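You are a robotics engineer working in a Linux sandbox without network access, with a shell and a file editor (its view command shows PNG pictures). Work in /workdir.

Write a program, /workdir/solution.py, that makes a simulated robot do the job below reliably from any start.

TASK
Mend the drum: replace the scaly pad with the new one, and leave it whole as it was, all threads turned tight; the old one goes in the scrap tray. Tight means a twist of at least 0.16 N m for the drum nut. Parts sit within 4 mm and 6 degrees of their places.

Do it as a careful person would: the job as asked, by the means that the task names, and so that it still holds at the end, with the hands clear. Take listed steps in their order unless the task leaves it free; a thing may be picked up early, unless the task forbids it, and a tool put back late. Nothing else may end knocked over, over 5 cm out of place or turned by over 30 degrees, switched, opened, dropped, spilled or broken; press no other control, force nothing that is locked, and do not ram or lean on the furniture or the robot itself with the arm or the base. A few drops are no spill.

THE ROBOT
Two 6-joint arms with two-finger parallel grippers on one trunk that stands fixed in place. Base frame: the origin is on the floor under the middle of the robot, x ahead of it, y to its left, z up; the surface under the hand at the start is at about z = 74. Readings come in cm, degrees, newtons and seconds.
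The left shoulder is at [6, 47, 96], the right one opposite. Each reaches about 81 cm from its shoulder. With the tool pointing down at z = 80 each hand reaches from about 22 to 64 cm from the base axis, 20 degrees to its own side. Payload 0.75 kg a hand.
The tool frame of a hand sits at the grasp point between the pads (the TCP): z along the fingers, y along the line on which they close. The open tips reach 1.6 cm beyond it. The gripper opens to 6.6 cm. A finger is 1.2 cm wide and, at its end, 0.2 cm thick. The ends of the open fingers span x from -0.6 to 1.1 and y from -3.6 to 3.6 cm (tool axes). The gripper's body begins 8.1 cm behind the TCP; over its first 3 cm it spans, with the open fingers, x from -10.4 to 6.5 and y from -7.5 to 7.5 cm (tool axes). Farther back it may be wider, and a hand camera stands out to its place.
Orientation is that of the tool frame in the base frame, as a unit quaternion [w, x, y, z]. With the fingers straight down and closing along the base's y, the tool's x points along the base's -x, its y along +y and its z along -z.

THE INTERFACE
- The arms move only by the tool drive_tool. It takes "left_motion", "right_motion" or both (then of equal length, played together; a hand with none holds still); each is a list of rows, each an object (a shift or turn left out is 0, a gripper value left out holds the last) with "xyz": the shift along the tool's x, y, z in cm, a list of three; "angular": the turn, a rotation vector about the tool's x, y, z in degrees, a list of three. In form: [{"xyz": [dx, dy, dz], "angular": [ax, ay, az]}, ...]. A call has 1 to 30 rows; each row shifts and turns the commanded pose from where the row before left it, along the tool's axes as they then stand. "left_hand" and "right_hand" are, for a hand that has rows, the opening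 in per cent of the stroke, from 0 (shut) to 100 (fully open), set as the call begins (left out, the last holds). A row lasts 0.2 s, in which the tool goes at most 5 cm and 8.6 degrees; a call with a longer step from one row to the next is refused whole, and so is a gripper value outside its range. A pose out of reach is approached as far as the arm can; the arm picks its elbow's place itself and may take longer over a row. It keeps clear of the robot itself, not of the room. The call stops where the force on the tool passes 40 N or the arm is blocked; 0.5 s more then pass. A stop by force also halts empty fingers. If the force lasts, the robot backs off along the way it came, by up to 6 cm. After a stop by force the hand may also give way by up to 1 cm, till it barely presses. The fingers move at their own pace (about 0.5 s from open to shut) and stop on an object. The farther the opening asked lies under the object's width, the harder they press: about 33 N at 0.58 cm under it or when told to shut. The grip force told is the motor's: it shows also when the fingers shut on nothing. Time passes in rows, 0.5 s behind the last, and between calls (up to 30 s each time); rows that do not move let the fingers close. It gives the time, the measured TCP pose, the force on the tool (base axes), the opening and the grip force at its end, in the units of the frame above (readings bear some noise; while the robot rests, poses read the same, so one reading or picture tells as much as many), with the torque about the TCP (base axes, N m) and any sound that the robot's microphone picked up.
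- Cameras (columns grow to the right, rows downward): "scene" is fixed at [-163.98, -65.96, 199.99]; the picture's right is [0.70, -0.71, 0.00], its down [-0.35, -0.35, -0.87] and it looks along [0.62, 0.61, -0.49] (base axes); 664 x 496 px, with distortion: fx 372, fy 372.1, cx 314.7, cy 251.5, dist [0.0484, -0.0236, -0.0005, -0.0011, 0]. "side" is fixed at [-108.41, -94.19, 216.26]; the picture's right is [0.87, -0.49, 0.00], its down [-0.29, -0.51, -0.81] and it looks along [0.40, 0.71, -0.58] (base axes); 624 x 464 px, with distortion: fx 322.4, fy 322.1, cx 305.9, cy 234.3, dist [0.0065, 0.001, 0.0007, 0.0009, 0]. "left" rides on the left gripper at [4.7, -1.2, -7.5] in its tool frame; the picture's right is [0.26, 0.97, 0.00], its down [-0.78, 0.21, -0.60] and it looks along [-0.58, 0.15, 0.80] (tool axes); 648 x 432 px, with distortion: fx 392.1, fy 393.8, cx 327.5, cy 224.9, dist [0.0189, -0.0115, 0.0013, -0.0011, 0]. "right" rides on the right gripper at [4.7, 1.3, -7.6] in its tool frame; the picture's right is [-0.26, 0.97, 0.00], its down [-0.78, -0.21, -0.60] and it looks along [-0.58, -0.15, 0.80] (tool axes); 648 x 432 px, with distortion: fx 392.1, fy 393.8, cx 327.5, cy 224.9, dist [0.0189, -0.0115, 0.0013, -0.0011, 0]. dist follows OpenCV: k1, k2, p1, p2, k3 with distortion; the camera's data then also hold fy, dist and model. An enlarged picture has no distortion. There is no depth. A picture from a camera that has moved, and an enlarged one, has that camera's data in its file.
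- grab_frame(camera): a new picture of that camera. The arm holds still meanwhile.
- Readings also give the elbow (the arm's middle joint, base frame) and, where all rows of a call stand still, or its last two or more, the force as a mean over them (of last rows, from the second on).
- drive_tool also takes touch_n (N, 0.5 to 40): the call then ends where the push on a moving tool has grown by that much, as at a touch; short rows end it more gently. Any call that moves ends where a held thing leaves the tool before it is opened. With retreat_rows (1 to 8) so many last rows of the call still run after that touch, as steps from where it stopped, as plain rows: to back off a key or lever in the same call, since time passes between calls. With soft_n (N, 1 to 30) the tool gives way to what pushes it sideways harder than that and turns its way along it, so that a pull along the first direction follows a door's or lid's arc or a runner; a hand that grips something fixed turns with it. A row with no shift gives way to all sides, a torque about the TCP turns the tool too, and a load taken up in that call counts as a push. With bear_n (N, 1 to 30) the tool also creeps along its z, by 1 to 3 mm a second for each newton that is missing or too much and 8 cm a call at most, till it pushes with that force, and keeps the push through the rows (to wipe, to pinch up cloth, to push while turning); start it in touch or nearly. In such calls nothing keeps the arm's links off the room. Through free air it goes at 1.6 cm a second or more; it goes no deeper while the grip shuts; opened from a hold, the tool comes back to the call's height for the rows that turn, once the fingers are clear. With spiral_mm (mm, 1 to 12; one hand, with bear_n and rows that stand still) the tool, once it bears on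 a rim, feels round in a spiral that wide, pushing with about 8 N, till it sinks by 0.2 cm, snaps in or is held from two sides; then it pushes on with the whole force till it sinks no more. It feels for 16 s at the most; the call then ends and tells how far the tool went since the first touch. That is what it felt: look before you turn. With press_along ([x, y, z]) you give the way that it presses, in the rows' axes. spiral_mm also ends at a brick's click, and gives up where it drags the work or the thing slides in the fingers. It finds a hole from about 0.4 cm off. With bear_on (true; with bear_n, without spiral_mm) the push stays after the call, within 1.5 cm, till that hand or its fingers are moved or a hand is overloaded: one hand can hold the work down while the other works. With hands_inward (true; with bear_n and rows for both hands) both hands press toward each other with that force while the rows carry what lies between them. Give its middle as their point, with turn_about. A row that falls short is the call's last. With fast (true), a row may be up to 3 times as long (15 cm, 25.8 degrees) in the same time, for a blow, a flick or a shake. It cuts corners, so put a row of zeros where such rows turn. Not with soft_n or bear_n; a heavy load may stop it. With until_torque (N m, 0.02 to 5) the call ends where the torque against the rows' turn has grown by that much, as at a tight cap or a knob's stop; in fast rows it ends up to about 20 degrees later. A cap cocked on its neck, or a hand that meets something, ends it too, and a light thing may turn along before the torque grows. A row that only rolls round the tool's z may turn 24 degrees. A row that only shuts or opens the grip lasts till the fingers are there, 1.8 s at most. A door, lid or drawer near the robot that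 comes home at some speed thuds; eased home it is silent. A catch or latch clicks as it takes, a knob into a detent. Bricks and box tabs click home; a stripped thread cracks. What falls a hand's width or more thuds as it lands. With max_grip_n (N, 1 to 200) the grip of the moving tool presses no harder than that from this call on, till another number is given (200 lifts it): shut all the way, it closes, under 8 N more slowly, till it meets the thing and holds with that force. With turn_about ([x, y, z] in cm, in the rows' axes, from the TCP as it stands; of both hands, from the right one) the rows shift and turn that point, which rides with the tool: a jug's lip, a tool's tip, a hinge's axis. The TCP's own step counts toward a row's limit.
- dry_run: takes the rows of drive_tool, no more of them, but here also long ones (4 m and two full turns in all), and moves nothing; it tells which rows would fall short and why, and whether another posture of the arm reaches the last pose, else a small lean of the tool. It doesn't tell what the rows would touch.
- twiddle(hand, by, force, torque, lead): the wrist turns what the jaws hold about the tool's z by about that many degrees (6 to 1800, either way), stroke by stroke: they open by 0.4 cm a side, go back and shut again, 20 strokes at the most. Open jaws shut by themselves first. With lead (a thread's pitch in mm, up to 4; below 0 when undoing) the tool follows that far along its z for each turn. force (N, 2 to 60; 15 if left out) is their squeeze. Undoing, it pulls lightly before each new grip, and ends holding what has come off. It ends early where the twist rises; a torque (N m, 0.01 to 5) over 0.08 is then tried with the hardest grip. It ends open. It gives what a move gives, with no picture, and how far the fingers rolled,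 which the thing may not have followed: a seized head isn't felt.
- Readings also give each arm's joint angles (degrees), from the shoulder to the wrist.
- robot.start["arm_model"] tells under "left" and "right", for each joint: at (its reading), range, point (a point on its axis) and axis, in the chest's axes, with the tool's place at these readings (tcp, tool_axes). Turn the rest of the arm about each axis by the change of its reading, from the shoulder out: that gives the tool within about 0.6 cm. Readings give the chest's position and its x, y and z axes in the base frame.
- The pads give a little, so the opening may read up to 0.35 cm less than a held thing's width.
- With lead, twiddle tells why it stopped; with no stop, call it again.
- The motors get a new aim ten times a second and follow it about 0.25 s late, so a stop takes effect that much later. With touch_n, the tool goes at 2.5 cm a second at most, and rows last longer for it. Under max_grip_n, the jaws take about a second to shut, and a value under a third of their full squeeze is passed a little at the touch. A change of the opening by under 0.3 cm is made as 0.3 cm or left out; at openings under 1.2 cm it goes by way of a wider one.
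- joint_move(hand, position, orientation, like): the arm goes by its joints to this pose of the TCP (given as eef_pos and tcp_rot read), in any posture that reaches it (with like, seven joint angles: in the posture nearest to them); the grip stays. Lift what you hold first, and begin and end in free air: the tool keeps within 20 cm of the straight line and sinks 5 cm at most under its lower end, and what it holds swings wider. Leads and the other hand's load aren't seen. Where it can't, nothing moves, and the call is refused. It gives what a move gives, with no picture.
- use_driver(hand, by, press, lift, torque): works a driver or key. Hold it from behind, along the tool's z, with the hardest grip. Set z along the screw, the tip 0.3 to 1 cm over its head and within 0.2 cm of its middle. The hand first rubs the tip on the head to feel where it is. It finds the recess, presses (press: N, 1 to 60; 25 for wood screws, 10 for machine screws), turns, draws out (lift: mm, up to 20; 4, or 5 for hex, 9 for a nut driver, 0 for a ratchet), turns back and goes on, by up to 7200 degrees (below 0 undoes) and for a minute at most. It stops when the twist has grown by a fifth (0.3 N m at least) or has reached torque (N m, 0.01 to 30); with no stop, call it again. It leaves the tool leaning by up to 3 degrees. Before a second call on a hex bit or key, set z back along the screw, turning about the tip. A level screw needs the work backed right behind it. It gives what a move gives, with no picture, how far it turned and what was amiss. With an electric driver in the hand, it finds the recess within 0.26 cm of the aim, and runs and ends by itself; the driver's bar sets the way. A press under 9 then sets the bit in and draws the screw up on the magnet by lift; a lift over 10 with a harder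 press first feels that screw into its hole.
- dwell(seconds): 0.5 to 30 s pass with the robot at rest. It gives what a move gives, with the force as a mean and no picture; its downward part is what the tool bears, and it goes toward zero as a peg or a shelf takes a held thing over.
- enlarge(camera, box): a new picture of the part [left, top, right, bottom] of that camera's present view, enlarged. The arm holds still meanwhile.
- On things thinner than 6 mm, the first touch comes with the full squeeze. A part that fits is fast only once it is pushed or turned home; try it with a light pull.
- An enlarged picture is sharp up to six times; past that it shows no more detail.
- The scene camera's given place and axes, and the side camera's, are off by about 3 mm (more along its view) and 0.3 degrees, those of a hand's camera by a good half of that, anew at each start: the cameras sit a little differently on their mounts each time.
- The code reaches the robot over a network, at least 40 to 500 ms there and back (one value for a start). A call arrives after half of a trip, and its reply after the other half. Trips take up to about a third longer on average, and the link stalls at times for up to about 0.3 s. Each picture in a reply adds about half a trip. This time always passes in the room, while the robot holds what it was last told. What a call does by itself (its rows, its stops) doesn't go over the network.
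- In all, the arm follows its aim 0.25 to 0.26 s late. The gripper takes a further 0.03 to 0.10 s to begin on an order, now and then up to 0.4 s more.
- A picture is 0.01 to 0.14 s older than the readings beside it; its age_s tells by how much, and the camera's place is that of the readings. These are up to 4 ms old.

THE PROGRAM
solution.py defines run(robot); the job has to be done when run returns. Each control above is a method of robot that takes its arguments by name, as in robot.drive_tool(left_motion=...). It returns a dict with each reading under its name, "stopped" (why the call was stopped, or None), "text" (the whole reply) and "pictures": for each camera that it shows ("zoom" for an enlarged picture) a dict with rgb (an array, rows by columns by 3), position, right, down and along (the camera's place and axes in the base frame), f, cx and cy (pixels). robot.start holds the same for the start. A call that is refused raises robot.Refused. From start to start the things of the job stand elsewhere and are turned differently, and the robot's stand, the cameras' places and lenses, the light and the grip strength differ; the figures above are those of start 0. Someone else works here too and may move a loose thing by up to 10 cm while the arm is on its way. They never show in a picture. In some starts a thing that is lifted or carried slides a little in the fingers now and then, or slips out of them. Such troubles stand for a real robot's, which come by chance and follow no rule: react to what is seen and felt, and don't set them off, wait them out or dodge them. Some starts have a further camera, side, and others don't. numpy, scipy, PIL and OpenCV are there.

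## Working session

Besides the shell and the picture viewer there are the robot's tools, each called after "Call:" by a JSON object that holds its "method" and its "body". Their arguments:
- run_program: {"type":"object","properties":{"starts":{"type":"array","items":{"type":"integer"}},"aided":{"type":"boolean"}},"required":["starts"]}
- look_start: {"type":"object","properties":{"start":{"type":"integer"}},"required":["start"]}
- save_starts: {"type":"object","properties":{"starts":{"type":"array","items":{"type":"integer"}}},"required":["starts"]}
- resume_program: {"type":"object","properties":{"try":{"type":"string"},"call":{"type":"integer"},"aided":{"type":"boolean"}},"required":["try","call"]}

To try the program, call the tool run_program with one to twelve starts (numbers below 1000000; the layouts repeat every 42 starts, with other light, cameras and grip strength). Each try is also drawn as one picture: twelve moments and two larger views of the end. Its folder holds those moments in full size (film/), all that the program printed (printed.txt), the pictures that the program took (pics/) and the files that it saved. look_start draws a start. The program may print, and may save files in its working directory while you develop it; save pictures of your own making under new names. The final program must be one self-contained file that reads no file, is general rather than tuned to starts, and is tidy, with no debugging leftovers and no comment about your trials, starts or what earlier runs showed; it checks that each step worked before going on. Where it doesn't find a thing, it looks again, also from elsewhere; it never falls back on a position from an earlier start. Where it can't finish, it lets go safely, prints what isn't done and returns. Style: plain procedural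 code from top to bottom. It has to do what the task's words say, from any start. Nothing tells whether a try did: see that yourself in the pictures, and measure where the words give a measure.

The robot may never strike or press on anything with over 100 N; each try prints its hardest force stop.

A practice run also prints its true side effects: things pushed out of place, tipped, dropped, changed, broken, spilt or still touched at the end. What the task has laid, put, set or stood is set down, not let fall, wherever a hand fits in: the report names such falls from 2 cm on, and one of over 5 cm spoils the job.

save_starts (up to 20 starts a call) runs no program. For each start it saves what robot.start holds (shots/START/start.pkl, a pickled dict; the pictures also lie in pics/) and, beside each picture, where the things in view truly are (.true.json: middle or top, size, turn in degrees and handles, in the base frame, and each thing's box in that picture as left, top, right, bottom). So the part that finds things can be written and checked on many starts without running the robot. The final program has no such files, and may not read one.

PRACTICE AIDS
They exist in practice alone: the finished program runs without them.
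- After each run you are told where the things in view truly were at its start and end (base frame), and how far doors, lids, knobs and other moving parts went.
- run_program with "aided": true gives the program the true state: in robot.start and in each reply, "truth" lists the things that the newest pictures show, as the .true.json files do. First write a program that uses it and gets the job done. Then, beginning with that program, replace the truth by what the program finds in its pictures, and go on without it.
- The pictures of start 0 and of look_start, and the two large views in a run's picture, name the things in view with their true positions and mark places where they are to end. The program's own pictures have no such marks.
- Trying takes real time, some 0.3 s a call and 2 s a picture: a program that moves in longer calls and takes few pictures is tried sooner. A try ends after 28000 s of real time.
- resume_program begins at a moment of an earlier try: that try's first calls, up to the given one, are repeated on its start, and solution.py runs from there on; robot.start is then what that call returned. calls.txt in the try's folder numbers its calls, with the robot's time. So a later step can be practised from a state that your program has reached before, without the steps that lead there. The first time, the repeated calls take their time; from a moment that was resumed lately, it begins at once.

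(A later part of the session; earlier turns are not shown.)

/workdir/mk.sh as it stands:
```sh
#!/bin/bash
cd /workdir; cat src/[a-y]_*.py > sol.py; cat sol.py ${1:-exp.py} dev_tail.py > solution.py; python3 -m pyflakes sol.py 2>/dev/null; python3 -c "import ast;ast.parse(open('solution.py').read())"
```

```bash
cd /workdir; ./mk.sh; cat exp.py | head -5; cat src/f_parts.py
```

```text
TRACE_ENTER = ['calibrate', 'choose_places', 'seek', 'find_tray', 'nut_rise', 'see_on_axle', 'pinch', 'lift_off', 'set_down', 'pick_up', 'thread_on', 'put_on', 'hold_down', 'pull_bush', 'unscrew', 'tighten', 'press_home', 'pinch_pad', 'scrap_pad', 'fit_pad', 'hover', 'turn_tight', 'let_go', 'slide', 'park', 'mount', 'free_hand', 'hunt', 'examine', 'rescue', 'see_pad', 'raise_pad', 'stand_pad', 'slip_on']


# ---------------------------------------------------------------- handling the wheel and the small parts

def on_axle(arm, z):
    """The point of the drum's axis at the height z, by this arm's last sight of the drum."""
    return arm.drum + (z - WHEEL.seat) * UP


def off_axle(arm, point):
    return np.linalg.norm((point - arm.drum)[:2])


def working(arm, place, swing=0):
    return pointing(bearing(arm, place) + swing, PITCH)


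def note_drum(arm, wheel):
    """Take the axle's place, at the height of its thread, from a close sight of the wheel."""
    arm.drum = wheel.p + 5.5 * (wheel.rot[:, 2] - UP)


def see_on_axle(arm, part):
    """Measure the drum from close above. Gives the wheel if the part is on the axle, else None."""
    shape = stack([], ORDER[1:ORDER.index(part) + 1])
    for attempt in range(3):
        go_over(arm, on_axle(arm, PIN_TOP + 5 + 3 * attempt), working(arm, arm.drum), opening=STROKE)
        view = look(arm)
        wheel = locate(view, WHEEL, arm.drum, 2.5, ON_DRUM, shape)
        if wheel and abs(wheel.p[2] - WHEEL.seat) < 1:
            note_drum(arm, wheel)
            foot = on_axle(arm, part.seat + NUT_RUN / 2 * (part is NUT))
            return wheel if part is WHEEL or has_colour(view, part, foot) else None
    if part is not WHEEL:
        raise Trouble('the drum could not be measured')


def hover(arm, part, foot, rot):
    """Stand with the open fingers just over a part."""
    p = foot + (part.pinch + 1.5) * UP - rot @ PINCH
    reach(arm, p, rot, 1.5, opening=part.width + 2)
    settle(arm, p, rot, .2, .5, 3)


def close_on(arm, part, foot, axes=UPRIGHT, width=None):
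    (p, rot), width = pose(arm), width or part.width
    if abs(grip(arm, 0) - width) > .35:
        raise Trouble('the fingers did not close on the %s as they should' % part.name)
    arm.holds = SimpleNamespace(part=part, p=rot.T @ (foot - p) * [1, 0, 1], rot=rot.T @ axes, least=width - .6)


def pinch(arm, part, foot, axes, rot):
    """Come down on a part from just over it and grip it."""
    settle(arm, foot + part.pinch * UP - rot @ PINCH, rot, .08, .12, 8)
    close_on(arm, part, foot, axes)


def see_held(arm, view):
    """Measure how the part sits in the fingers, and mark what it hides in the view."""
    held = arm.holds
    shifts = [view.rot @ [x, 0, z] for x in (-.3, 0, .3) for z in (-.3, 0, .3, .6)]
    found = refit(view, held.part, view.tcp + view.rot @ held.p, view.rot @ held.rot, IN_HAND, shifts)
    if found:
        held.p, held.rot = view.rot.T @ (found.p - view.tcp), view.rot.T @ found.rot
    rims = [circle(0, 0, radius, z, 24)[0] for radius, low, high in held.part.solids for z in (low, high)]
    cover(view, view.tcp + (held.p + np.vstack(rims) @ held.rot.T) @ view.rot.T, 5)


def carrying(arm, foot):
    """The tool's pose at which the held part stands upright with its foot at the given place."""
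    rot = working(arm, foot)
    rot = turn(np.degrees(np.cross(rot @ arm.holds.rot[:, 2], UP))) @ rot
    return foot - rot @ arm.holds.p, rot


def slide(arm, p, rot):
    """Go straight up or down in short steps, as along the axle. False if something is in the way."""
    start = pose(arm)[0][2]
    for z in np.linspace(start, p[2], int(np.ceil(abs(p[2] - start) / 1.4)) + 1)[1:]:
        travel(arm, at_height(p, z), rot, .7)
        settle(arm, at_height(p, z), rot, .15, .5, 2)
        if abs(load(arm)) > 2.5 * TOUCH:
            return False
    return True


def go_up(arm, height):
    p, rot = pose(arm)
    reach(arm, p + height * UP, rot, 1.)


def open_on(arm, gap):
    """Open the fingers by so much."""
    part = arm.holds.part
    part.place, arm.holds = held_foot(arm), None
    grip(arm, part.width + gap)


def let_go(arm):
    ease(arm)
    open_on(arm, 2)
    go_up(arm, 4)


def see_wheel_below(arm):
    """With a part in the hand, measure that part and the wheel under it."""
    view, part = look(arm), arm.holds.part
    see_held(arm, view)
    return part is not WHEEL and locate(view, WHEEL, arm.drum, 1.5, ON_DRUM, stack([], ORDER[1:ORDER.index(part)]))


def lift_off(arm):
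    """Draw the held part up off the axle."""
    part = arm.holds.part
    foot = at_height(arm.drum, PIN_TOP - part.mouth + .8)
    p, rot = pose(arm)
    if part is NUT:
        slide(arm, p + 1.2 * UP, rot)
        wheel = see_wheel_below(arm)
        if wheel and wheel.p[2] > arm.drum[2] + .55:
            slide(arm, p, rot)
            raise Trouble('the nut is still on its thread')
    if not slide(arm, at_height(p, (foot - rot @ arm.holds.p)[2]), rot):
        raise Trouble('the %s sticks on the axle' % part.name)
    reach(arm, *carrying(arm, at_height(foot, PIN_TOP + 3.5)))
    see_held(arm, look(arm))


def set_down(arm):
    """Stand the held part on its place on the table."""
    part = arm.holds.part
    go_over(arm, *carrying(arm, part.home + 4 * UP))
    see_held(arm, look(arm))
    reach(arm, *carrying(arm, part.home + 1.2 * UP), 1.)
    if dive(arm, 2.5):
        raise Trouble('the %s did not meet the table' % part.name)
    let_go(arm)


def clearance(arm, p, rot, taken=None):
    """How far the hand at this pose stays off the drum, the robot's own stand and the pads that it isn't to take."""
    points = p + HAND @ rot.T
    bodies = [(arm.drum, 7, WHEEL.seat), (arm.drum, 1.5, PIN_TOP)]
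    bodies += [(pad.place, pad.face[0], pad.place[2] + pad.face[1]) for pad in (PAD, OLD_PAD) if pad is not taken]
    gaps = [np.maximum(np.linalg.norm((points - centre)[:, :2], axis=1) - radius, points[:, 2] - top)
            for centre, radius, top in bodies]
    return np.min(gaps + [np.maximum(points[:, 0] - STAND[0], points[:, 2] - STAND[1])])


def handy(arm, part, swing=0):
    """Whether there is room to pick a standing part up in the usual way."""
    return off_axle(arm, part.place) > 12 and clearance(arm, part.place + 2 * UP, working(arm, part.place, swing)) > 1


def clear_way(arm, part):
    """Tool axes that keep the open fingers off the parts next to this one."""
    def room(swing):
        side = (part.width / 2 + 1.5) * heading(bearing(arm, part.place) + swing + 90)
        return handy(arm, part, swing), min(1.5, *[np.linalg.norm(part.place + way * side - other.place) - other.face[0]
                                                   for other in ORDER if other is not part for way in (-1, 1)])

    return working(arm, part.place, max((0, 30, -30, 60, -60, 90), key=room))


def pick_up(arm, part):
    """Find a part that is off the drum, stand it up on a free place if need be, and lift it."""
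    for _ in range(10):
        if part.fallen or not handy(arm, part):
            found = hunt(arm, part)
            part.place = found.p
            part.fallen = found.rot[2, 2] < .8 or not handy(arm, part)
            if part.fallen:
                rescue(arm, part, found)
                continue
        view = view_from(arm, part.place + part.face[1] * UP, PITCH, 13 + part.face[0])
        found = locate(view, part, part.place, 3)
        if not found or np.linalg.norm(found.p - part.place) > 1.2:
            part.place, part.fallen = found.p if found else part.place, not found
            continue
        part.place = found.p
        rot = clear_way(arm, part)
        hover(arm, part, found.p, rot)
        if refit(look(arm), part, found.p, found.rot, ON_TABLE, []):
            pinch(arm, part, found.p, found.rot, rot)
            reach(arm, *carrying(arm, part.place + 4 * UP), 1.)
            see_held(arm, look(arm))
            return
    raise Trouble('the %s could not be picked up' % part.name)


def thread_on(arm):
    """Get the hole of the held part over the axle's tip."""
    part = arm.holds.part
    for number, shift in enumerate(ROUND_ABOUT):
        if number % 5 == 0:
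            go_over(arm, *carrying(arm, on_axle(arm, PIN_TOP + 3.5)))
            wheel = see_wheel_below(arm)
            if wheel:
                note_drum(arm, wheel)
            reach(arm, *carrying(arm, on_axle(arm, PIN_TOP - part.mouth + 1.)), 1.)
        aim = on_axle(arm, PIN_TOP - part.mouth + .4) + part.catch * turn(bearing(arm, arm.drum) * UP) @ shift
        settle(arm, *carrying(arm, aim), .05, .2, 8)
        if dive(arm, held_foot(arm)[2] - aim[2] + 1.):
            return
        ease(arm, aim[2] - held_foot(arm)[2] + .1)
    raise Trouble('the %s did not go onto the axle' % part.name)


def put_on(arm, height):
    """Thread the held part onto the axle and work it down till its foot rests at that height."""
    thread_on(arm)
    for shift in ROUND_ABOUT[:10]:
        rest_at = on_axle(arm, height) + .15 * shift
        settle(arm, *carrying(arm, at_height(rest_at, held_foot(arm)[2])), .07, .4, 3)
        if held_foot(arm)[2] < rest_at[2] + 1 or slide(arm, *carrying(arm, rest_at + .5 * UP)):
            dive(arm, 1.5)
        if held_foot(arm)[2] < rest_at[2] - .7:
            break
        if held_foot(arm)[2] < rest_at[2] + .45:
            return
        ease(arm, .2)
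    raise Trouble('the %s does not come to rest on its seat' % arm.holds.part.name)
```

Call:
{"method": "run_program", "body": {"starts": [26,33,39,35,43,44,45,46,47,48,49,50], "aided": true}}

```text
start 26: the program ran to its end; ended at 1007 s after 717 calls; force stops 0; side effects: none; picture: runs/046_start26/film.png
truly, at the start (base frame, cm): new pad middle [46.8, 26.1, 81.2], turned 96.0 degrees; end wheel middle [46.5, 9.0, 90.0], turned -90.0 degrees; drum nut middle [46.5, 9.0, 93.1], turned -90.0 degrees; scaly pad middle [46.5, 9.0, 83.4], turned -90.0 degrees; scrap top [46.0, -17.5, 75.6], turned -90.0 degrees; drum cage middle [46.5, 9.0, 85.5], turned -90.0 degrees; drum kit board middle [42.0, 9.0, 75.5], turned -90.0 degrees; scrap tray middle [46.0, -17.5, 76.9], turned -90.0 degrees
truly, at the end (base frame, cm): new pad middle [46.5, 8.9, 83.4], turned 91.0 degrees; end wheel middle [46.5, 8.9, 90.0], turned -82.0 degrees; thrust collar middle [46.5, 9.0, 91.9], turned -80.0 degrees; drum nut middle [46.5, 9.0, 93.1], turned 31.0 degrees; axle bush middle [46.5, 9.0, 95.0], turned -88.0 degrees; scaly pad middle [47.7, -17.4, 81.6], turned -95.0 degrees; scrap tray middle [46.0, -17.5, 76.9], turned -90.0 degrees; drum cage middle [46.5, 9.0, 85.5], turned -92.0 degrees
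Mishap: the drum nut slipped out of the fingers
The drum is mended.
calls 717 clock 1006.6 cpu 15

start 33: the program ran to its end; ended at 1212 s after 807 calls; force stops 0; side effects: none; picture: runs/046_start33/film.png
truly, at the start (base frame, cm): new pad middle [36.3, 15.1, 81.2], turned 105.0 degrees; end wheel middle [36.5, -6.0, 90.0], turned -90.0 degrees; thrust collar middle [36.5, -6.0, 91.9], turned -90.0 degrees; drum nut middle [36.5, -6.0, 93.1], turned -90.0 degrees; axle bush middle [36.5, -6.0, 95.0], turned -90.0 degrees; scaly pad middle [36.5, -6.0, 83.4], turned -90.0 degrees; scrap top [36.0, -32.5, 75.6], turned -90.0 degrees; drum cage middle [36.5, -6.0, 85.5], turned -90.0 degrees; drum kit board middle [32.0, -6.0, 75.5], turned -90.0 degrees; scrap tray middle [36.0, -32.5, 76.9], turned -90.0 degrees
truly, at the end (base frame, cm): new pad middle [36.5, -6.0, 83.4], turned 102.0 degrees; end wheel middle [36.5, -6.0, 90.0], turned -92.0 degrees; drum nut middle [36.5, -6.0, 93.1], turned 31.0 degrees; scaly pad middle [36.3, -33.0, 81.6], turned -84.0 degrees; scrap top [36.0, -32.5, 75.6], turned -90.0 degrees; scrap tray middle [36.0, -32.5, 76.9], turned -90.0 degrees; drum leaflet middle [66.4, -29.9, 87.3], turned -80.0 degrees; drum cage middle [36.5, -6.0, 85.5], turned -92.0 degrees
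The drum is mended.
calls 807 clock 1212.1 cpu 14

start 39: the program ran to its end; ended at 1092 s after 748 calls; force stops 0; side effects: none; picture: runs/046_start39/film.png
truly, at the start (base frame, cm): new pad middle [37.9, 23.4, 81.2], turned 66.0 degrees; end wheel middle [36.5, 4.0, 90.0], turned -90.0 degrees; thrust collar middle [36.5, 4.0, 91.9], turned -90.0 degrees; drum nut middle [36.5, 4.0, 93.1], turned -90.0 degrees; axle bush middle [36.5, 4.0, 95.0], turned -90.0 degrees; scaly pad middle [36.5, 4.0, 83.4], turned -90.0 degrees; scrap top [36.0, -22.5, 75.6], turned -90.0 degrees; drum cage middle [36.5, 4.0, 85.5], turned -90.0 degrees; drum kit board middle [32.0, 4.0, 75.5], turned -90.0 degrees; scrap tray middle [36.0, -22.5, 76.9], turned -90.0 degrees
truly, at the end (base frame, cm): new pad middle [36.5, 3.9, 83.4], turned 65.0 degrees; end wheel middle [36.6, 4.0, 90.0], turned -85.0 degrees; thrust collar middle [36.5, 4.0, 91.9], turned -84.0 degrees; drum nut middle [36.5, 4.0, 93.1], turned 13.0 degrees; axle bush middle [36.5, 4.0, 95.0], turned -90.0 degrees; scaly pad middle [36.1, -22.6, 81.6], turned -87.0 degrees; scrap top [36.0, -22.5, 75.6], turned -90.0 degrees; drum leaflet middle [59.3, -30.4, 87.3], turned -90.0 degrees; scrap tray middle [36.0, -22.5, 76.9], turned -90.0 degrees; drum cage middle [36.5, 4.0, 85.5], turned -93.0 degrees
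The drum is mended.
calls 748 clock 1091.9 cpu 14

start 35: the program ran to its end; ended at 1147 s after 668 calls; force stops 0; side effects: none; picture: runs/046_start35/film.png
truly, at the start (base frame, cm): new pad middle [33.9, 37.5, 81.2], turned 37.0 degrees; end wheel middle [36.5, 9.0, 90.0], turned -90.0 degrees; thrust collar middle [36.5, 9.0, 91.9], turned -90.0 degrees; drum nut middle [36.5, 9.0, 93.1], turned -90.0 degrees; scaly pad middle [36.5, 9.0, 83.4], turned -90.0 degrees; scrap top [36.0, -17.5, 75.6], turned -90.0 degrees; drum cage middle [36.5, 9.0, 85.5], turned -90.0 degrees; scrap tray middle [36.0, -17.5, 76.9], turned -90.0 degrees; drum kit board middle [32.0, 9.0, 75.5], turned -90.0 degrees
truly, at the end (base frame, cm): new pad middle [36.4, 8.9, 83.4], turned 31.0 degrees; end wheel middle [36.5, 9.0, 90.0], turned -86.0 degrees; thrust collar middle [36.5, 9.0, 91.9], turned -86.0 degrees; drum nut middle [36.5, 9.0, 93.1], turned 18.0 degrees; axle bush middle [36.5, 9.0, 95.0], turned -94.0 degrees; scaly pad middle [36.4, -16.8, 81.6], turned -86.0 degrees; scrap top [36.0, -17.5, 75.6], turned -90.0 degrees; scrap tray middle [36.0, -17.5, 76.9], turned -90.0 degrees; drum cage middle [36.5, 9.0, 85.5], turned -93.0 degrees
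Mishap: the new pad slipped out of the fingers
The drum is mended.
calls 668 clock 1146.5 cpu 16

start 43: the program ran to its end; ended at 900 s after 682 calls; force stops 0; side effects: none; picture: runs/046_start43/film.png
truly, at the start (base frame, cm): new pad middle [35.4, 11.8, 81.2], turned -90.0 degrees; end wheel middle [36.5, -6.0, 90.0], turned -90.0 degrees; thrust collar middle [36.5, -6.0, 91.9], turned -90.0 degrees; drum nut middle [36.5, -6.0, 93.1], turned -90.0 degrees; axle bush middle [36.5, -6.0, 95.0], turned -90.0 degrees; scaly pad middle [36.5, -6.0, 83.4], turned -90.0 degrees; scrap top [36.0, -32.5, 75.6], turned -90.0 degrees; drum cage middle [36.5, -6.0, 85.5], turned -90.0 degrees; scrap tray middle [36.0, -32.5, 76.9], turned -90.0 degrees; drum kit board middle [32.0, -6.0, 75.5], turned -90.0 degrees; drum leaflet middle [66.0, -37.0, 87.3], turned -74.0 degrees
truly, at the end (base frame, cm): new pad middle [36.5, -6.0, 83.4], turned -93.0 degrees; end wheel middle [36.5, -6.0, 90.0], turned -95.0 degrees; drum nut middle [36.5, -6.0, 93.1], turned 31.0 degrees; axle bush middle [36.5, -6.0, 95.0], turned -87.0 degrees; scaly pad middle [36.3, -33.3, 81.6], turned -87.0 degrees; scrap top [36.0, -32.5, 75.6], turned -90.0 degrees; scrap tray middle [36.0, -32.5, 76.9], turned -90.0 degrees; drum leaflet middle [66.0, -37.0, 87.3], turned -74.0 degrees; drum cage middle [36.5, -6.0, 85.5], turned -93.0 degrees
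The drum is mended.
calls 682 clock 899.9 cpu 14

start 44: the program ran to its end; ended at 937 s after 723 calls; force stops 0; side effects: none; picture: runs/046_start44/film.png
truly, at the start (base frame, cm): new pad middle [31.6, 13.1, 81.2], turned -7.0 degrees; end wheel middle [36.5, -6.0, 90.0], turned -90.0 degrees; thrust collar middle [36.5, -6.0, 91.9], turned -90.0 degrees; drum nut middle [36.5, -6.0, 93.1], turned -90.0 degrees; axle bush middle [36.5, -6.0, 95.0], turned -90.0 degrees; scaly pad middle [36.5, -6.0, 83.4], turned -90.0 degrees; scrap top [36.0, -32.5, 75.6], turned -90.0 degrees; drum cage middle [36.5, -6.0, 85.5], turned -90.0 degrees; drum kit board middle [32.0, -6.0, 75.5], turned -90.0 degrees; scrap tray middle [36.0, -32.5, 76.9], turned -90.0 degrees
truly, at the end (base frame, cm): new pad middle [36.4, -6.0, 83.4], turned -10.0 degrees; end wheel middle [36.5, -5.9, 90.0], turned -90.0 degrees; scaly pad middle [35.7, -32.5, 81.6], turned -88.0 degrees; scrap top [36.0, -32.5, 75.6], turned -90.0 degrees; scrap tray middle [36.0, -32.5, 76.9], turned -90.0 degrees; drum leaflet middle [66.0, -36.0, 87.3], turned -99.0 degrees; drum cage middle [36.5, -6.0, 85.5], turned -92.0 degrees
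The drum is mended.
calls 723 clock 937.4 cpu 13

start 45: the program ran to its end; ended at 978 s after 700 calls; force stops 0; side effects: none; picture: runs/046_start45/film.png
truly, at the start (base frame, cm): new pad middle [41.5, 21.0, 81.2], turned -139.0 degrees; end wheel middle [41.5, 4.0, 90.0], turned -90.0 degrees; thrust collar middle [41.5, 4.0, 91.9], turned -90.0 degrees; drum nut middle [41.5, 4.0, 93.1], turned -90.0 degrees; axle bush middle [41.5, 4.0, 95.0], turned -90.0 degrees; scaly pad middle [41.5, 4.0, 83.4], turned -90.0 degrees; scrap top [41.0, -22.5, 75.6], turned -90.0 degrees; drum cage middle [41.5, 4.0, 85.5], turned -90.0 degrees; drum kit board middle [37.0, 4.0, 75.5], turned -90.0 degrees; scrap tray middle [41.0, -22.5, 76.9], turned -90.0 degrees
truly, at the end (base frame, cm): new pad middle [41.4, 3.9, 83.4], turned -144.0 degrees; end wheel middle [41.5, 4.0, 90.0], turned -90.0 degrees; thrust collar middle [41.5, 4.0, 91.9], turned -84.0 degrees; drum nut middle [41.5, 4.0, 93.1], turned -46.0 degrees; axle bush middle [41.5, 4.0, 95.0], turned -92.0 degrees; scaly pad middle [41.1, -22.4, 81.6], turned -90.0 degrees; scrap top [41.0, -22.5, 75.6], turned -90.0 degrees; scrap tray middle [41.0, -22.5, 76.9], turned -90.0 degrees; drum cage middle [41.5, 4.0, 85.5], turned -93.0 degrees
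The drum is mended.
calls 700 clock 978.3 cpu 13

start 46: the program ran to its end; ended at 897 s after 680 calls; force stops 0; side effects: none; picture: runs/046_start46/film.png
truly, at the start (base frame, cm): new pad middle [39.0, 31.8, 81.2], turned 137.0 degrees; end wheel middle [36.5, 4.0, 90.0], turned -90.0 degrees; drum nut middle [36.5, 4.0, 93.1], turned -90.0 degrees; scaly pad middle [36.5, 4.0, 83.4], turned -90.0 degrees; scrap top [36.0, -22.5, 75.6], turned -90.0 degrees; drum cage middle [36.5, 4.0, 85.5], turned -90.0 degrees; drum kit board middle [32.0, 4.0, 75.5], turned -90.0 degrees; scrap tray middle [36.0, -22.5, 76.9], turned -90.0 degrees
truly, at the end (base frame, cm): new pad middle [36.5, 4.0, 83.4], turned 138.0 degrees; end wheel middle [36.6, 4.0, 90.0], turned -83.0 degrees; drum nut middle [36.5, 4.0, 93.1], turned 17.0 degrees; axle bush middle [36.5, 4.0, 95.0], turned -91.0 degrees; scaly pad middle [35.9, -23.5, 81.6], turned -89.0 degrees; scrap top [36.0, -22.5, 75.6], turned -90.0 degrees; scrap tray middle [36.0, -22.5, 76.9], turned -90.0 degrees; drum cage middle [36.5, 4.0, 85.5], turned -93.0 degrees
The drum is mended.
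calls 680 clock 897.0 cpu 12

start 47: the program ran to its end; ended at 1336 s after 792 calls; force stops 0; side effects: none; picture: runs/046_start47/film.png
truly, at the start (base frame, cm): new pad middle [37.8, 19.9, 81.2], turned -21.0 degrees; end wheel middle [36.5, -1.0, 90.0], turned -90.0 degrees; scaly pad middle [36.5, -1.0, 83.4], turned -90.0 degrees; scrap top [36.0, -27.5, 75.6], turned -90.0 degrees; drum cage middle [36.5, -1.0, 85.5], turned -90.0 degrees; drum kit board middle [32.0, -1.0, 75.5], turned -90.0 degrees; scrap tray middle [36.0, -27.5, 76.9], turned -90.0 degrees
truly, at the end (base frame, cm): new pad middle [36.4, -1.0, 83.4], turned -22.0 degrees; end wheel middle [36.5, -1.0, 90.0], turned -92.0 degrees; thrust collar middle [36.5, -1.1, 91.9], turned -92.0 degrees; scaly pad middle [35.7, -27.4, 81.6], turned -91.0 degrees; scrap top [36.0, -27.5, 75.6], turned -90.0 degrees; scrap tray middle [36.0, -27.5, 76.9], turned -90.0 degrees; drum leaflet middle [69.3, -26.5, 87.3], turned -74.0 degrees
Mishap: the scaly pad slipped out of the fingers
Mishap: the scaly pad slipped out of the fingers
Mishap: the scaly pad slipped out of the fingers
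The drum is mended.
calls 792 clock 1335.5 cpu 28

start 48: the program ran to its end; ended at 1033 s after 701 calls; force stops 0; side effects: none; picture: runs/046_start48/film.png
truly, at the start (base frame, cm): new pad middle [44.2, 25.9, 81.2], turned 71.0 degrees; end wheel middle [36.5, -1.0, 90.0], turned -90.0 degrees; drum nut middle [36.5, -1.0, 93.1], turned -90.0 degrees; axle bush middle [36.5, -1.0, 95.0], turned -90.0 degrees; scaly pad middle [36.5, -1.0, 83.4], turned -90.0 degrees; scrap top [36.0, -27.5, 75.6], turned -90.0 degrees; drum cage middle [36.5, -1.0, 85.5], turned -90.0 degrees; drum kit board middle [32.0, -1.0, 75.5], turned -90.0 degrees; scrap tray middle [36.0, -27.5, 76.9], turned -90.0 degrees
truly, at the end (base frame, cm): new pad middle [36.5, -1.0, 83.4], turned 68.0 degrees; end wheel middle [36.5, -1.0, 90.0], turned -91.0 degrees; thrust collar middle [36.5, -1.0, 91.9], turned -91.0 degrees; drum nut middle [36.5, -1.0, 93.1], turned 18.0 degrees; axle bush middle [36.5, -1.0, 95.0], turned -89.0 degrees; scaly pad middle [35.8, -27.3, 81.6], turned -87.0 degrees; scrap top [36.0, -27.5, 75.6], turned -90.0 degrees; scrap tray middle [36.0, -27.5, 76.9], turned -90.0 degrees; drum leaflet middle [66.3, -29.7, 87.3], turned -80.0 degrees
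The drum is mended.
calls 701 clock 1032.8 cpu 13

start 49: the program ran to its end; ended at 1229 s after 952 calls; force stops 0; side effects: none; picture: runs/046_start49/film.png
truly, at the start (base frame, cm): new pad middle [35.6, 22.2, 81.2], turned 77.0 degrees; end wheel middle [41.5, 4.0, 90.0], turned -90.0 degrees; drum nut middle [41.5, 4.0, 93.1], turned -90.0 degrees; scaly pad middle [41.5, 4.0, 83.4], turned -90.0 degrees; scrap top [41.0, -22.5, 75.6], turned -90.0 degrees; drum cage middle [41.5, 4.0, 85.5], turned -90.0 degrees; scrap tray middle [41.0, -22.5, 76.9], turned -90.0 degrees; drum kit board middle [37.0, 4.0, 75.5], turned -90.0 degrees
truly, at the end (base frame, cm): new pad middle [41.5, 3.9, 83.4], turned 76.0 degrees; end wheel middle [41.6, 3.9, 90.0], turned -86.0 degrees; thrust collar middle [41.5, 3.9, 91.9], turned -57.0 degrees; drum nut middle [41.5, 4.0, 93.1], turned 18.0 degrees; axle bush middle [41.5, 4.0, 95.0], turned -90.0 degrees; scaly pad middle [41.1, -22.4, 81.6], turned -91.0 degrees; scrap top [41.0, -22.5, 75.6], turned -90.0 degrees; scrap tray middle [41.0, -22.5, 76.9], turned -90.0 degrees; drum cage middle [41.5, 4.0, 85.5], turned -92.0 degrees
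Mishap: the drum nut slipped out of the fingers
The drum is mended.
calls 952 clock 1229.3 cpu 26

start 50: the program ran to its end; ended at 920 s after 694 calls; force stops 0; side effects: none; picture: runs/046_start50/film.png
truly, at the start (base frame, cm): new pad middle [47.4, 37.5, 81.2], turned -123.0 degrees; end wheel middle [41.5, 4.0, 90.0], turned -90.0 degrees; thrust collar middle [41.5, 4.0, 91.9], turned -90.0 degrees; drum nut middle [41.5, 4.0, 93.1], turned -90.0 degrees; axle bush middle [41.5, 4.0, 95.0], turned -90.0 degrees; scaly pad middle [41.5, 4.0, 83.4], turned -90.0 degrees; scrap top [41.0, -22.5, 75.6], turned -90.0 degrees; drum cage middle [41.5, 4.0, 85.5], turned -90.0 degrees; drum kit board middle [37.0, 4.0, 75.5], turned -90.0 degrees; scrap tray middle [41.0, -22.5, 76.9], turned -90.0 degrees
truly, at the end (base frame, cm): new pad middle [41.4, 3.9, 83.4], turned -129.0 degrees; end wheel middle [41.5, 4.0, 90.0], turned -90.0 degrees; thrust collar middle [41.5, 4.0, 91.9], turned -90.0 degrees; drum nut middle [41.5, 4.0, 93.1], turned 1.0 degrees; axle bush middle [41.5, 4.0, 95.0], turned -92.0 degrees; scaly pad middle [41.1, -22.7, 81.6], turned -92.0 degrees; scrap top [41.0, -22.5, 75.6], turned -90.0 degrees; scrap tray middle [41.0, -22.5, 76.9], turned -90.0 degrees; drum cage middle [41.5, 4.0, 85.5], turned -93.0 degrees
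The drum is mended.
calls 694 clock 919.7 cpu 13
```

```bash
cd /workdir; cat src/h_fasten.py; cat nt.sh; grep -n "tighten\|turn_tight" runs/046_start45/notes.txt
```

```text
# ---------------------------------------------------------------- bush and nut

def hold_down(arm):
    """Press on the wheel with the shut fingers, from the side."""
    yaw = bearing(arm, arm.drum) + 25 * arm.side
    p, rot = arm.drum + 3.5 * UP - 4.9 * heading(yaw), pointing(yaw, 69)
    go_over(arm, p - 9 * heading(yaw) + 3 * UP, rot, opening=0)
    reach(arm, p, rot, 1.5)
    settle(arm, p, rot, .25, .4, 3)
    if dive(arm, 2., 2 * TOUCH):
        raise Trouble('the second hand missed the wheel')


def withdraw(arm):
    ease(arm, .5)
    p, rot = pose(arm)
    reach(arm, p - 10 * rot[:, 2], rot)
    rest(arm)


def pull_bush(arm):
    """Pull the bush off its pin while the other hand keeps the drum in its nest."""
    foot = on_axle(arm, BUSH.seat)
    try:
        hold_down(arm.mate)
        hover(arm, BUSH, foot, working(arm, foot))
        pinch(arm, BUSH, foot, UPRIGHT, working(arm, foot))
        link.heard = ''
        for _ in range(14):
            heave(arm, .5)
            if 'pop' in link.heard or held_foot(arm)[2] > foot[2] + 1:
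                break
        lift_off(arm)
    finally:
        withdraw(arm.mate)


def press_home(arm):
    """Push the bush down till it snaps in."""
    for _ in range(20):
        if 'snap' in link.heard:
            return
        if load(arm) > 6 * TOUCH:
            break
        heave(arm, -.4)
    raise Trouble('the bush does not snap in')


def roll(arm, angle, lead=0., per_row=24, **options):
    """Turn the hand clockwise about its own axis, and follow a thread of that lead."""
    count = int(abs(angle) / per_row) + 1
    return drive(arm, [{'xyz': [0, 0, lead * angle / 360 / count], 'angular': [0, 0, angle / count]}] * count, **options)


def wound(arm):
    """How far the wrist is turned clockwise."""
    return -arm.side * joints(arm)[5]


def twist(arm):
    """The torque (N m) against a clockwise turn."""
    return -pose(arm)[1][:, 2] @ link.now[arm.name + '_wrist_torque']


def nut_rise(arm):
    """How far the nut stands above its seat, seen at a slant."""
    for swing in (0, 20, -20):
        view = view_from(arm, on_axle(arm, NUT.seat + 1), 15, 17, swing)
        wheel = locate(view, WHEEL, arm.drum, 2, ON_DRUM, stack([], [COLLAR, NUT]))
        if wheel:
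            seat = wheel.p + (NUT.seat - WHEEL.seat) * wheel.rot[:, 2]
            fits = [fit([view], NUT, seat + up * UP, wheel.rot, ON_AXLE, (5, 3, 2)) for up in np.arange(0, 1, .2)]
            nut = max(fits, key=lambda found: found.merit)
            if nut.support > FAIR and has_colour(view, NUT, nut.p):
                return nut.p[2] - seat[2]
    raise Trouble('the nut is not seen on the axle')


def over_nut(arm, up):
    reach(arm, on_axle(arm, NUT.seat + up + 3.6), working(arm, arm.drum), 1.5, opening=NUT.width + 1.6)
    reach(arm, on_axle(arm, NUT.seat + up + 2.), pointing(bearing(arm, arm.drum), 0), 1.)


def grip_nut(arm, up, angle):
    """Grip the nut from straight above, with the wrist wound to the given angle."""
    roll(arm, angle - wound(arm))
    rot = pose(arm)[1]
    rot = turn(np.degrees(np.cross(rot[:, 2], -UP))) @ rot
    settle(arm, on_axle(arm, NUT.seat + up + 1.7), rot, .12, .2, 6)
    close_on(arm, NUT, on_axle(arm, NUT.seat + up))


def leave_nut(arm):
    roll(arm, -wound(arm))
    reach(arm, on_axle(arm, PIN_TOP + 3), working(arm, arm.drum), 1.5)


def unscrew(arm):
    """Turn the nut till it rests on the end of the thread."""
    up = nut_rise(arm)
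    for _ in range(3):
        over_nut(arm, up)
        for _ in range(max(2, int(np.ceil((NUT_RUN - up) / THREAD * 360 / 300 + 1.8)))):
            grip_nut(arm, up, 150)
            roll(arm, -300, THREAD)
            open_on(arm, 1.6)
            up = min(up + THREAD * 300 / 360, NUT_RUN)
        leave_nut(arm)
        up = nut_rise(arm)
        if up > NUT_RUN - .2:
            return
    raise Trouble('the nut does not come up the thread')


def turn_tight(arm, idle):
    """Turn the gripped nut on in small steps while it resists. True once it has taken the twist asked for."""
    firm = 0
    for step in range(12):
        extra = twist(arm) - idle
        firm += extra > TIGHT
        if firm == 3 or firm == 2 and extra > TIGHT + .08 or extra > 2 * TIGHT:
            return True
        if extra < .04 and step > 2 or wound(arm) > 160:
            break
        roll(arm, 3.5, THREAD)
    return firm > 1


def run_down(arm, up):
    """Turn the nut down its thread, stroke by stroke. True once it is tight."""
    free_twists = [.07] * 3
    for _ in range(12):
        grip_nut(arm, up, -150)
        tight = False
        for _ in range(20):
            fast, before, idle = up > 2.5 * THREAD, wound(arm), np.median(free_twists)
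            done = roll(arm, min(120 - before, 100 if fast else 15), THREAD, 24 if fast else 15, until_torque=.2)
            up -= THREAD * (wound(arm) - before) / 360
            if done and twist(arm) < idle + .07:
                free_twists.append(twist(arm))
            else:
                tight = turn_tight(arm, idle)
            if tight or wound(arm) > 112:
                break
        open_on(arm, 1.6)
        if tight:
            return True
    return False


def tighten(arm):
    if not see_on_axle(arm, NUT):
        raise Trouble('the nut is not on the axle')
    up = nut_rise(arm)
    over_nut(arm, up)
    tight = run_down(arm, up)
    leave_nut(arm)
    if not tight:
        raise Trouble('the nut does not get tight')
    if nut_rise(arm) > .3:
        raise Trouble('the nut jams above its seat')
#!/bin/bash
# nt.sh DIR(run_start, e.g. 030_start1) from to [all]
f=$(ls -d runs/$1 2>/dev/null || ls -d runs/$1* | head -1)/notes.txt
awk -v a=$2 -v b=$3 '$1>=a && $1<=b' $f | sed -E -e 's/\[1,1,0.50,2,2,10\]/D/; s/\[1,1,0.30,1,1,10\]/T/; s/(refit \[_,[^,]*,\[[^]]*\]).* ->/\1 ->/; s/  */ /g; s/\[ /[/g; s/ \(0\)//; s/,M//' | if [ -z "$4" ]; then grep -v " travel .*True\| > \|let_go\| grip .*,[1-9]\| settle .*True\| roll "; else cat; fi | cut -c1-170
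579: 512  724.1 > tighten [left]
703: 643  904.9  > turn_tight [left,0.08]
705: 644  905.8  turn_tight  -> True (1) 
714: 650  912.5 tighten  -> None (138) 
```

```bash
cd /workdir; python3 ev.py 046; grep -n "scrap_pad\|fit_pad" runs/046_start47/notes.txt
```

```text
046_start26 DROP drum nut 446 [31.5 67.7 78.9] [31.5 67.7 75. ] tilt 0 ['put_on', 'thread_on', 'travel'] stopped in row 8 (left hand): the held thing left the tool; the commanded pose is now the measured one
046_start26 LEFT 446 ['put_on', 'thread_on', 'travel']
046_start35 DROP new pad 310 [34.3 37.5 83.8] [34.7 37.3 81.2] tilt 0 ['fit_pad', 'raise_pad', 'travel'] stopped in row 16 (left hand): the held thing left the tool; the commanded pose is now the measured one
046_start35 LEFT 310 ['fit_pad', 'raise_pad', 'travel']
046_start43 SLIDE new pad 331 [0.14 0.85 0.96] tilt 6 5 ['slip_on', 'slide', 'settle']
046_start43 JUMP drum nut 429 -> 431 [ 33.7 -64.5  74.7] [ 43.6 -64.9  74.7] tilt 0 tcp dist 6.6 -> 2.8 ['hover', 'travel']
046_start44 JUMP lid screw 216 -> 216 [ 39.5 -39.5  34.5] [ 39.5 -34.5  34.5] tilt 0 tcp dist 43.8 -> 43.8 ['set_down', 'dive']
046_start44 JUMP lid screw 216 -> 217 [ 39.5 -34.5  34.5] [ 39.5 -39.5  34.5] tilt 0 tcp dist 45.4 -> 45.3 ['set_down', 'dive']
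046_start44 JUMP lid screw 217 -> 217 [ 39.5 -39.5  34.5] [ 39.5 -34.5  34.5] tilt 0 tcp dist 43.6 -> 43.6 ['set_down', 'dive']
046_start44 JUMP lid screw 217 -> 218 [ 39.5 -34.5  34.5] [ 39.5 -39.5  34.5] tilt 0 tcp dist 45.3 -> 45.2 ['set_down', 'dive']
046_start44 JUMP lid screw 218 -> 218 [ 39.5 -39.5  34.5] [ 39.5 -34.5  34.5] tilt 0 tcp dist 43.6 -> 43.6 ['set_down', 'dive']
046_start44 JUMP lid screw 218 -> 219 [ 39.5 -34.5  34.5] [ 39.5 -39.5  34.5] tilt 0 tcp dist 45.2 -> 45.2 ['set_down', 'dive']
046_start44 JUMP lid screw 219 -> 219 [ 39.5 -39.5  34.5] [ 39.5 -34.5  34.5] tilt 0 tcp dist 43.6 -> 43.6 ['set_down', 'dive']
046_start44 JUMP lid screw 219 -> 220 [ 39.5 -34.5  34.5] [ 39.5 -39.5  34.5] tilt 0 tcp dist 45.2 -> 45.2 ['set_down', 'dive']
046_start44 JUMP lid screw 220 -> 220 [ 39.5 -39.5  34.5] [ 39.5 -34.5  34.5] tilt 0 tcp dist 43.5 -> 43.5 ['set_down', 'dive']
046_start44 JUMP lid screw 220 -> 221 [ 39.5 -34.5  34.5] [ 39.5 -39.5  34.5] tilt 0 tcp dist 45.2 -> 45.2 ['let_go', 'ease']
046_start44 JUMP lid screw 221 -> 221 [ 39.5 -39.5  34.5] [ 39.5 -34.5  34.5] tilt 0 tcp dist 43.5 -> 43.5 ['let_go', 'ease']
046_start44 JUMP lid screw 221 -> 222 [ 39.5 -34.5  34.5] [ 39.5 -39.5  34.5] tilt 0 tcp dist 45.2 -> 45.2 ['let_go', 'ease']
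046_start45 SLIDE new pad 338 [0.31 1.09 1.12] tilt 7 6 ['slip_on', 'slide', 'travel']
046_start47 DROP scaly pad 273 [36.3 -0.9 84.4] [36.4 -1.  83.4] tilt 0 ['raise_pad', 'slide', 'travel'] stopped in row 3 (right hand): the held thing left the tool; the commanded pose is now the measured one
046_start47 LEFT 273 ['raise_pad', 'slide', 'travel']
046_start47 DROP scaly pad 292 [36.5 -1.  85.1] [36.4 -1.1 83.4] tilt 0 ['raise_pad', 'slide', 'travel'] stopped in row 1 (right hand): the held thing left the tool; the commanded pose is now the measured one
046_start47 LEFT 292 ['raise_pad', 'slide', 'travel']
046_start47 JUMP scaly pad 310 -> 311 [36.5 -1.  88.8] [36.4 -1.  83.4] tilt 0 tcp dist 9.2 -> 9.8 ['slide', 'travel']
046_start47 LEFT 311 ['raise_pad', 'slide', 'travel']
046_start47 JUMP thrust collar 400 -> 456 [ 37.7 -46.   74.5] [ 42.8 -48.4  74.5] tilt 0 tcp dist 14.0 -> 27.5 ['hunt', 'travel']
046_start48 SLIDE new pad 338 [0.27 0.74 0.93] tilt 7 3 ['slip_on', 'slide', 'settle']
046_start49 JUMP axle bush 72 -> 73 [ 32.1  63.9 100.1] [32.4 64.1 79.2] tilt 0 tcp dist 1.8 -> 19.6 ['set_down', 'travel']
046_start49 JUMP axle bush 73 -> 75 [32.4 64.1 79.2] [32.3 64.1 76.2] tilt 0 tcp dist 1.7 -> 2.0 ['set_down', 'travel']
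046_start49 DROP drum nut 155 [41.5  4.1 93.9] [40.8  5.2 94.3] tilt 1 ['park', 'unscrew', 'roll'] None
046_start49 JUMP drum nut 156 -> 157 [41.2  4.5 94. ] [39.4  7.8 90.5] tilt 180 tcp dist 0.9 -> 7.5 ['free_hand', 'travel']
046_start49 SLIDE drum nut 191 [-0.3  -0.43 -0.03] tilt 179 176 ['pick_up', 'rescue', 'travel']
046_start49 JUMP drum nut 195 -> 196 [34.6 55.3 84. ] [34.9 55.5 76.9] tilt 179 tcp dist 1.5 -> 6.3 ['rescue', 'travel']
046_start49 JUMP drum nut 314 -> 315 [33.7 55.1 74.7] [32.4 59.6 80. ] tilt 180 tcp dist 2.2 -> 8.8 ['rescue', 'travel']
046_start49 JUMP drum nut 315 -> 316 [32.4 59.6 80. ] [32.4 59.6 86.4] tilt 180 tcp dist 2.1 -> 7.4 ['rescue', 'travel']
046_start49 JUMP drum nut 364 -> 365 [39.5 63.3 75.4] [38.2 66.4 82.2] tilt 90 tcp dist 1.8 -> 8.6 ['rescue', 'travel']
046_start49 JUMP drum nut 365 -> 366 [38.2 66.4 82.2] [38.  66.  86.7] tilt 90 tcp dist 1.8 -> 5.2 ['rescue', 'travel']
046_start49 JUMP drum nut 366 -> 367 [38.  66.  86.7] [38.8 62.8 86.5] tilt 66 tcp dist 1.8 -> 2.6 ['rescue', 'travel']
046_start49 SLIDE drum nut 369 [ 1.37 -0.15 -0.31] tilt 65 20 ['pick_up', 'rescue', 'travel']
311: 261  464.6 > scrap_pad [right]
336: 273  490.9 x scrap_pad Trouble('the scaly pad slipped out of the fingers')
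340: 274  492.9 > scrap_pad [right]
372: 292  532.4 x scrap_pad Trouble('the scaly pad slipped out of the fingers')
376: 293  534.3 > scrap_pad [right]
410: 311  566.1 x scrap_pad Trouble('the scaly pad slipped out of the fingers')
414: 312  567.7 > scrap_pad [right]
469: 355  644.8 scrap_pad  -> None (43) 
471: 356  647.5 > fit_pad [left]
529: 397  712.6 fit_pad  -> None (41) 
```

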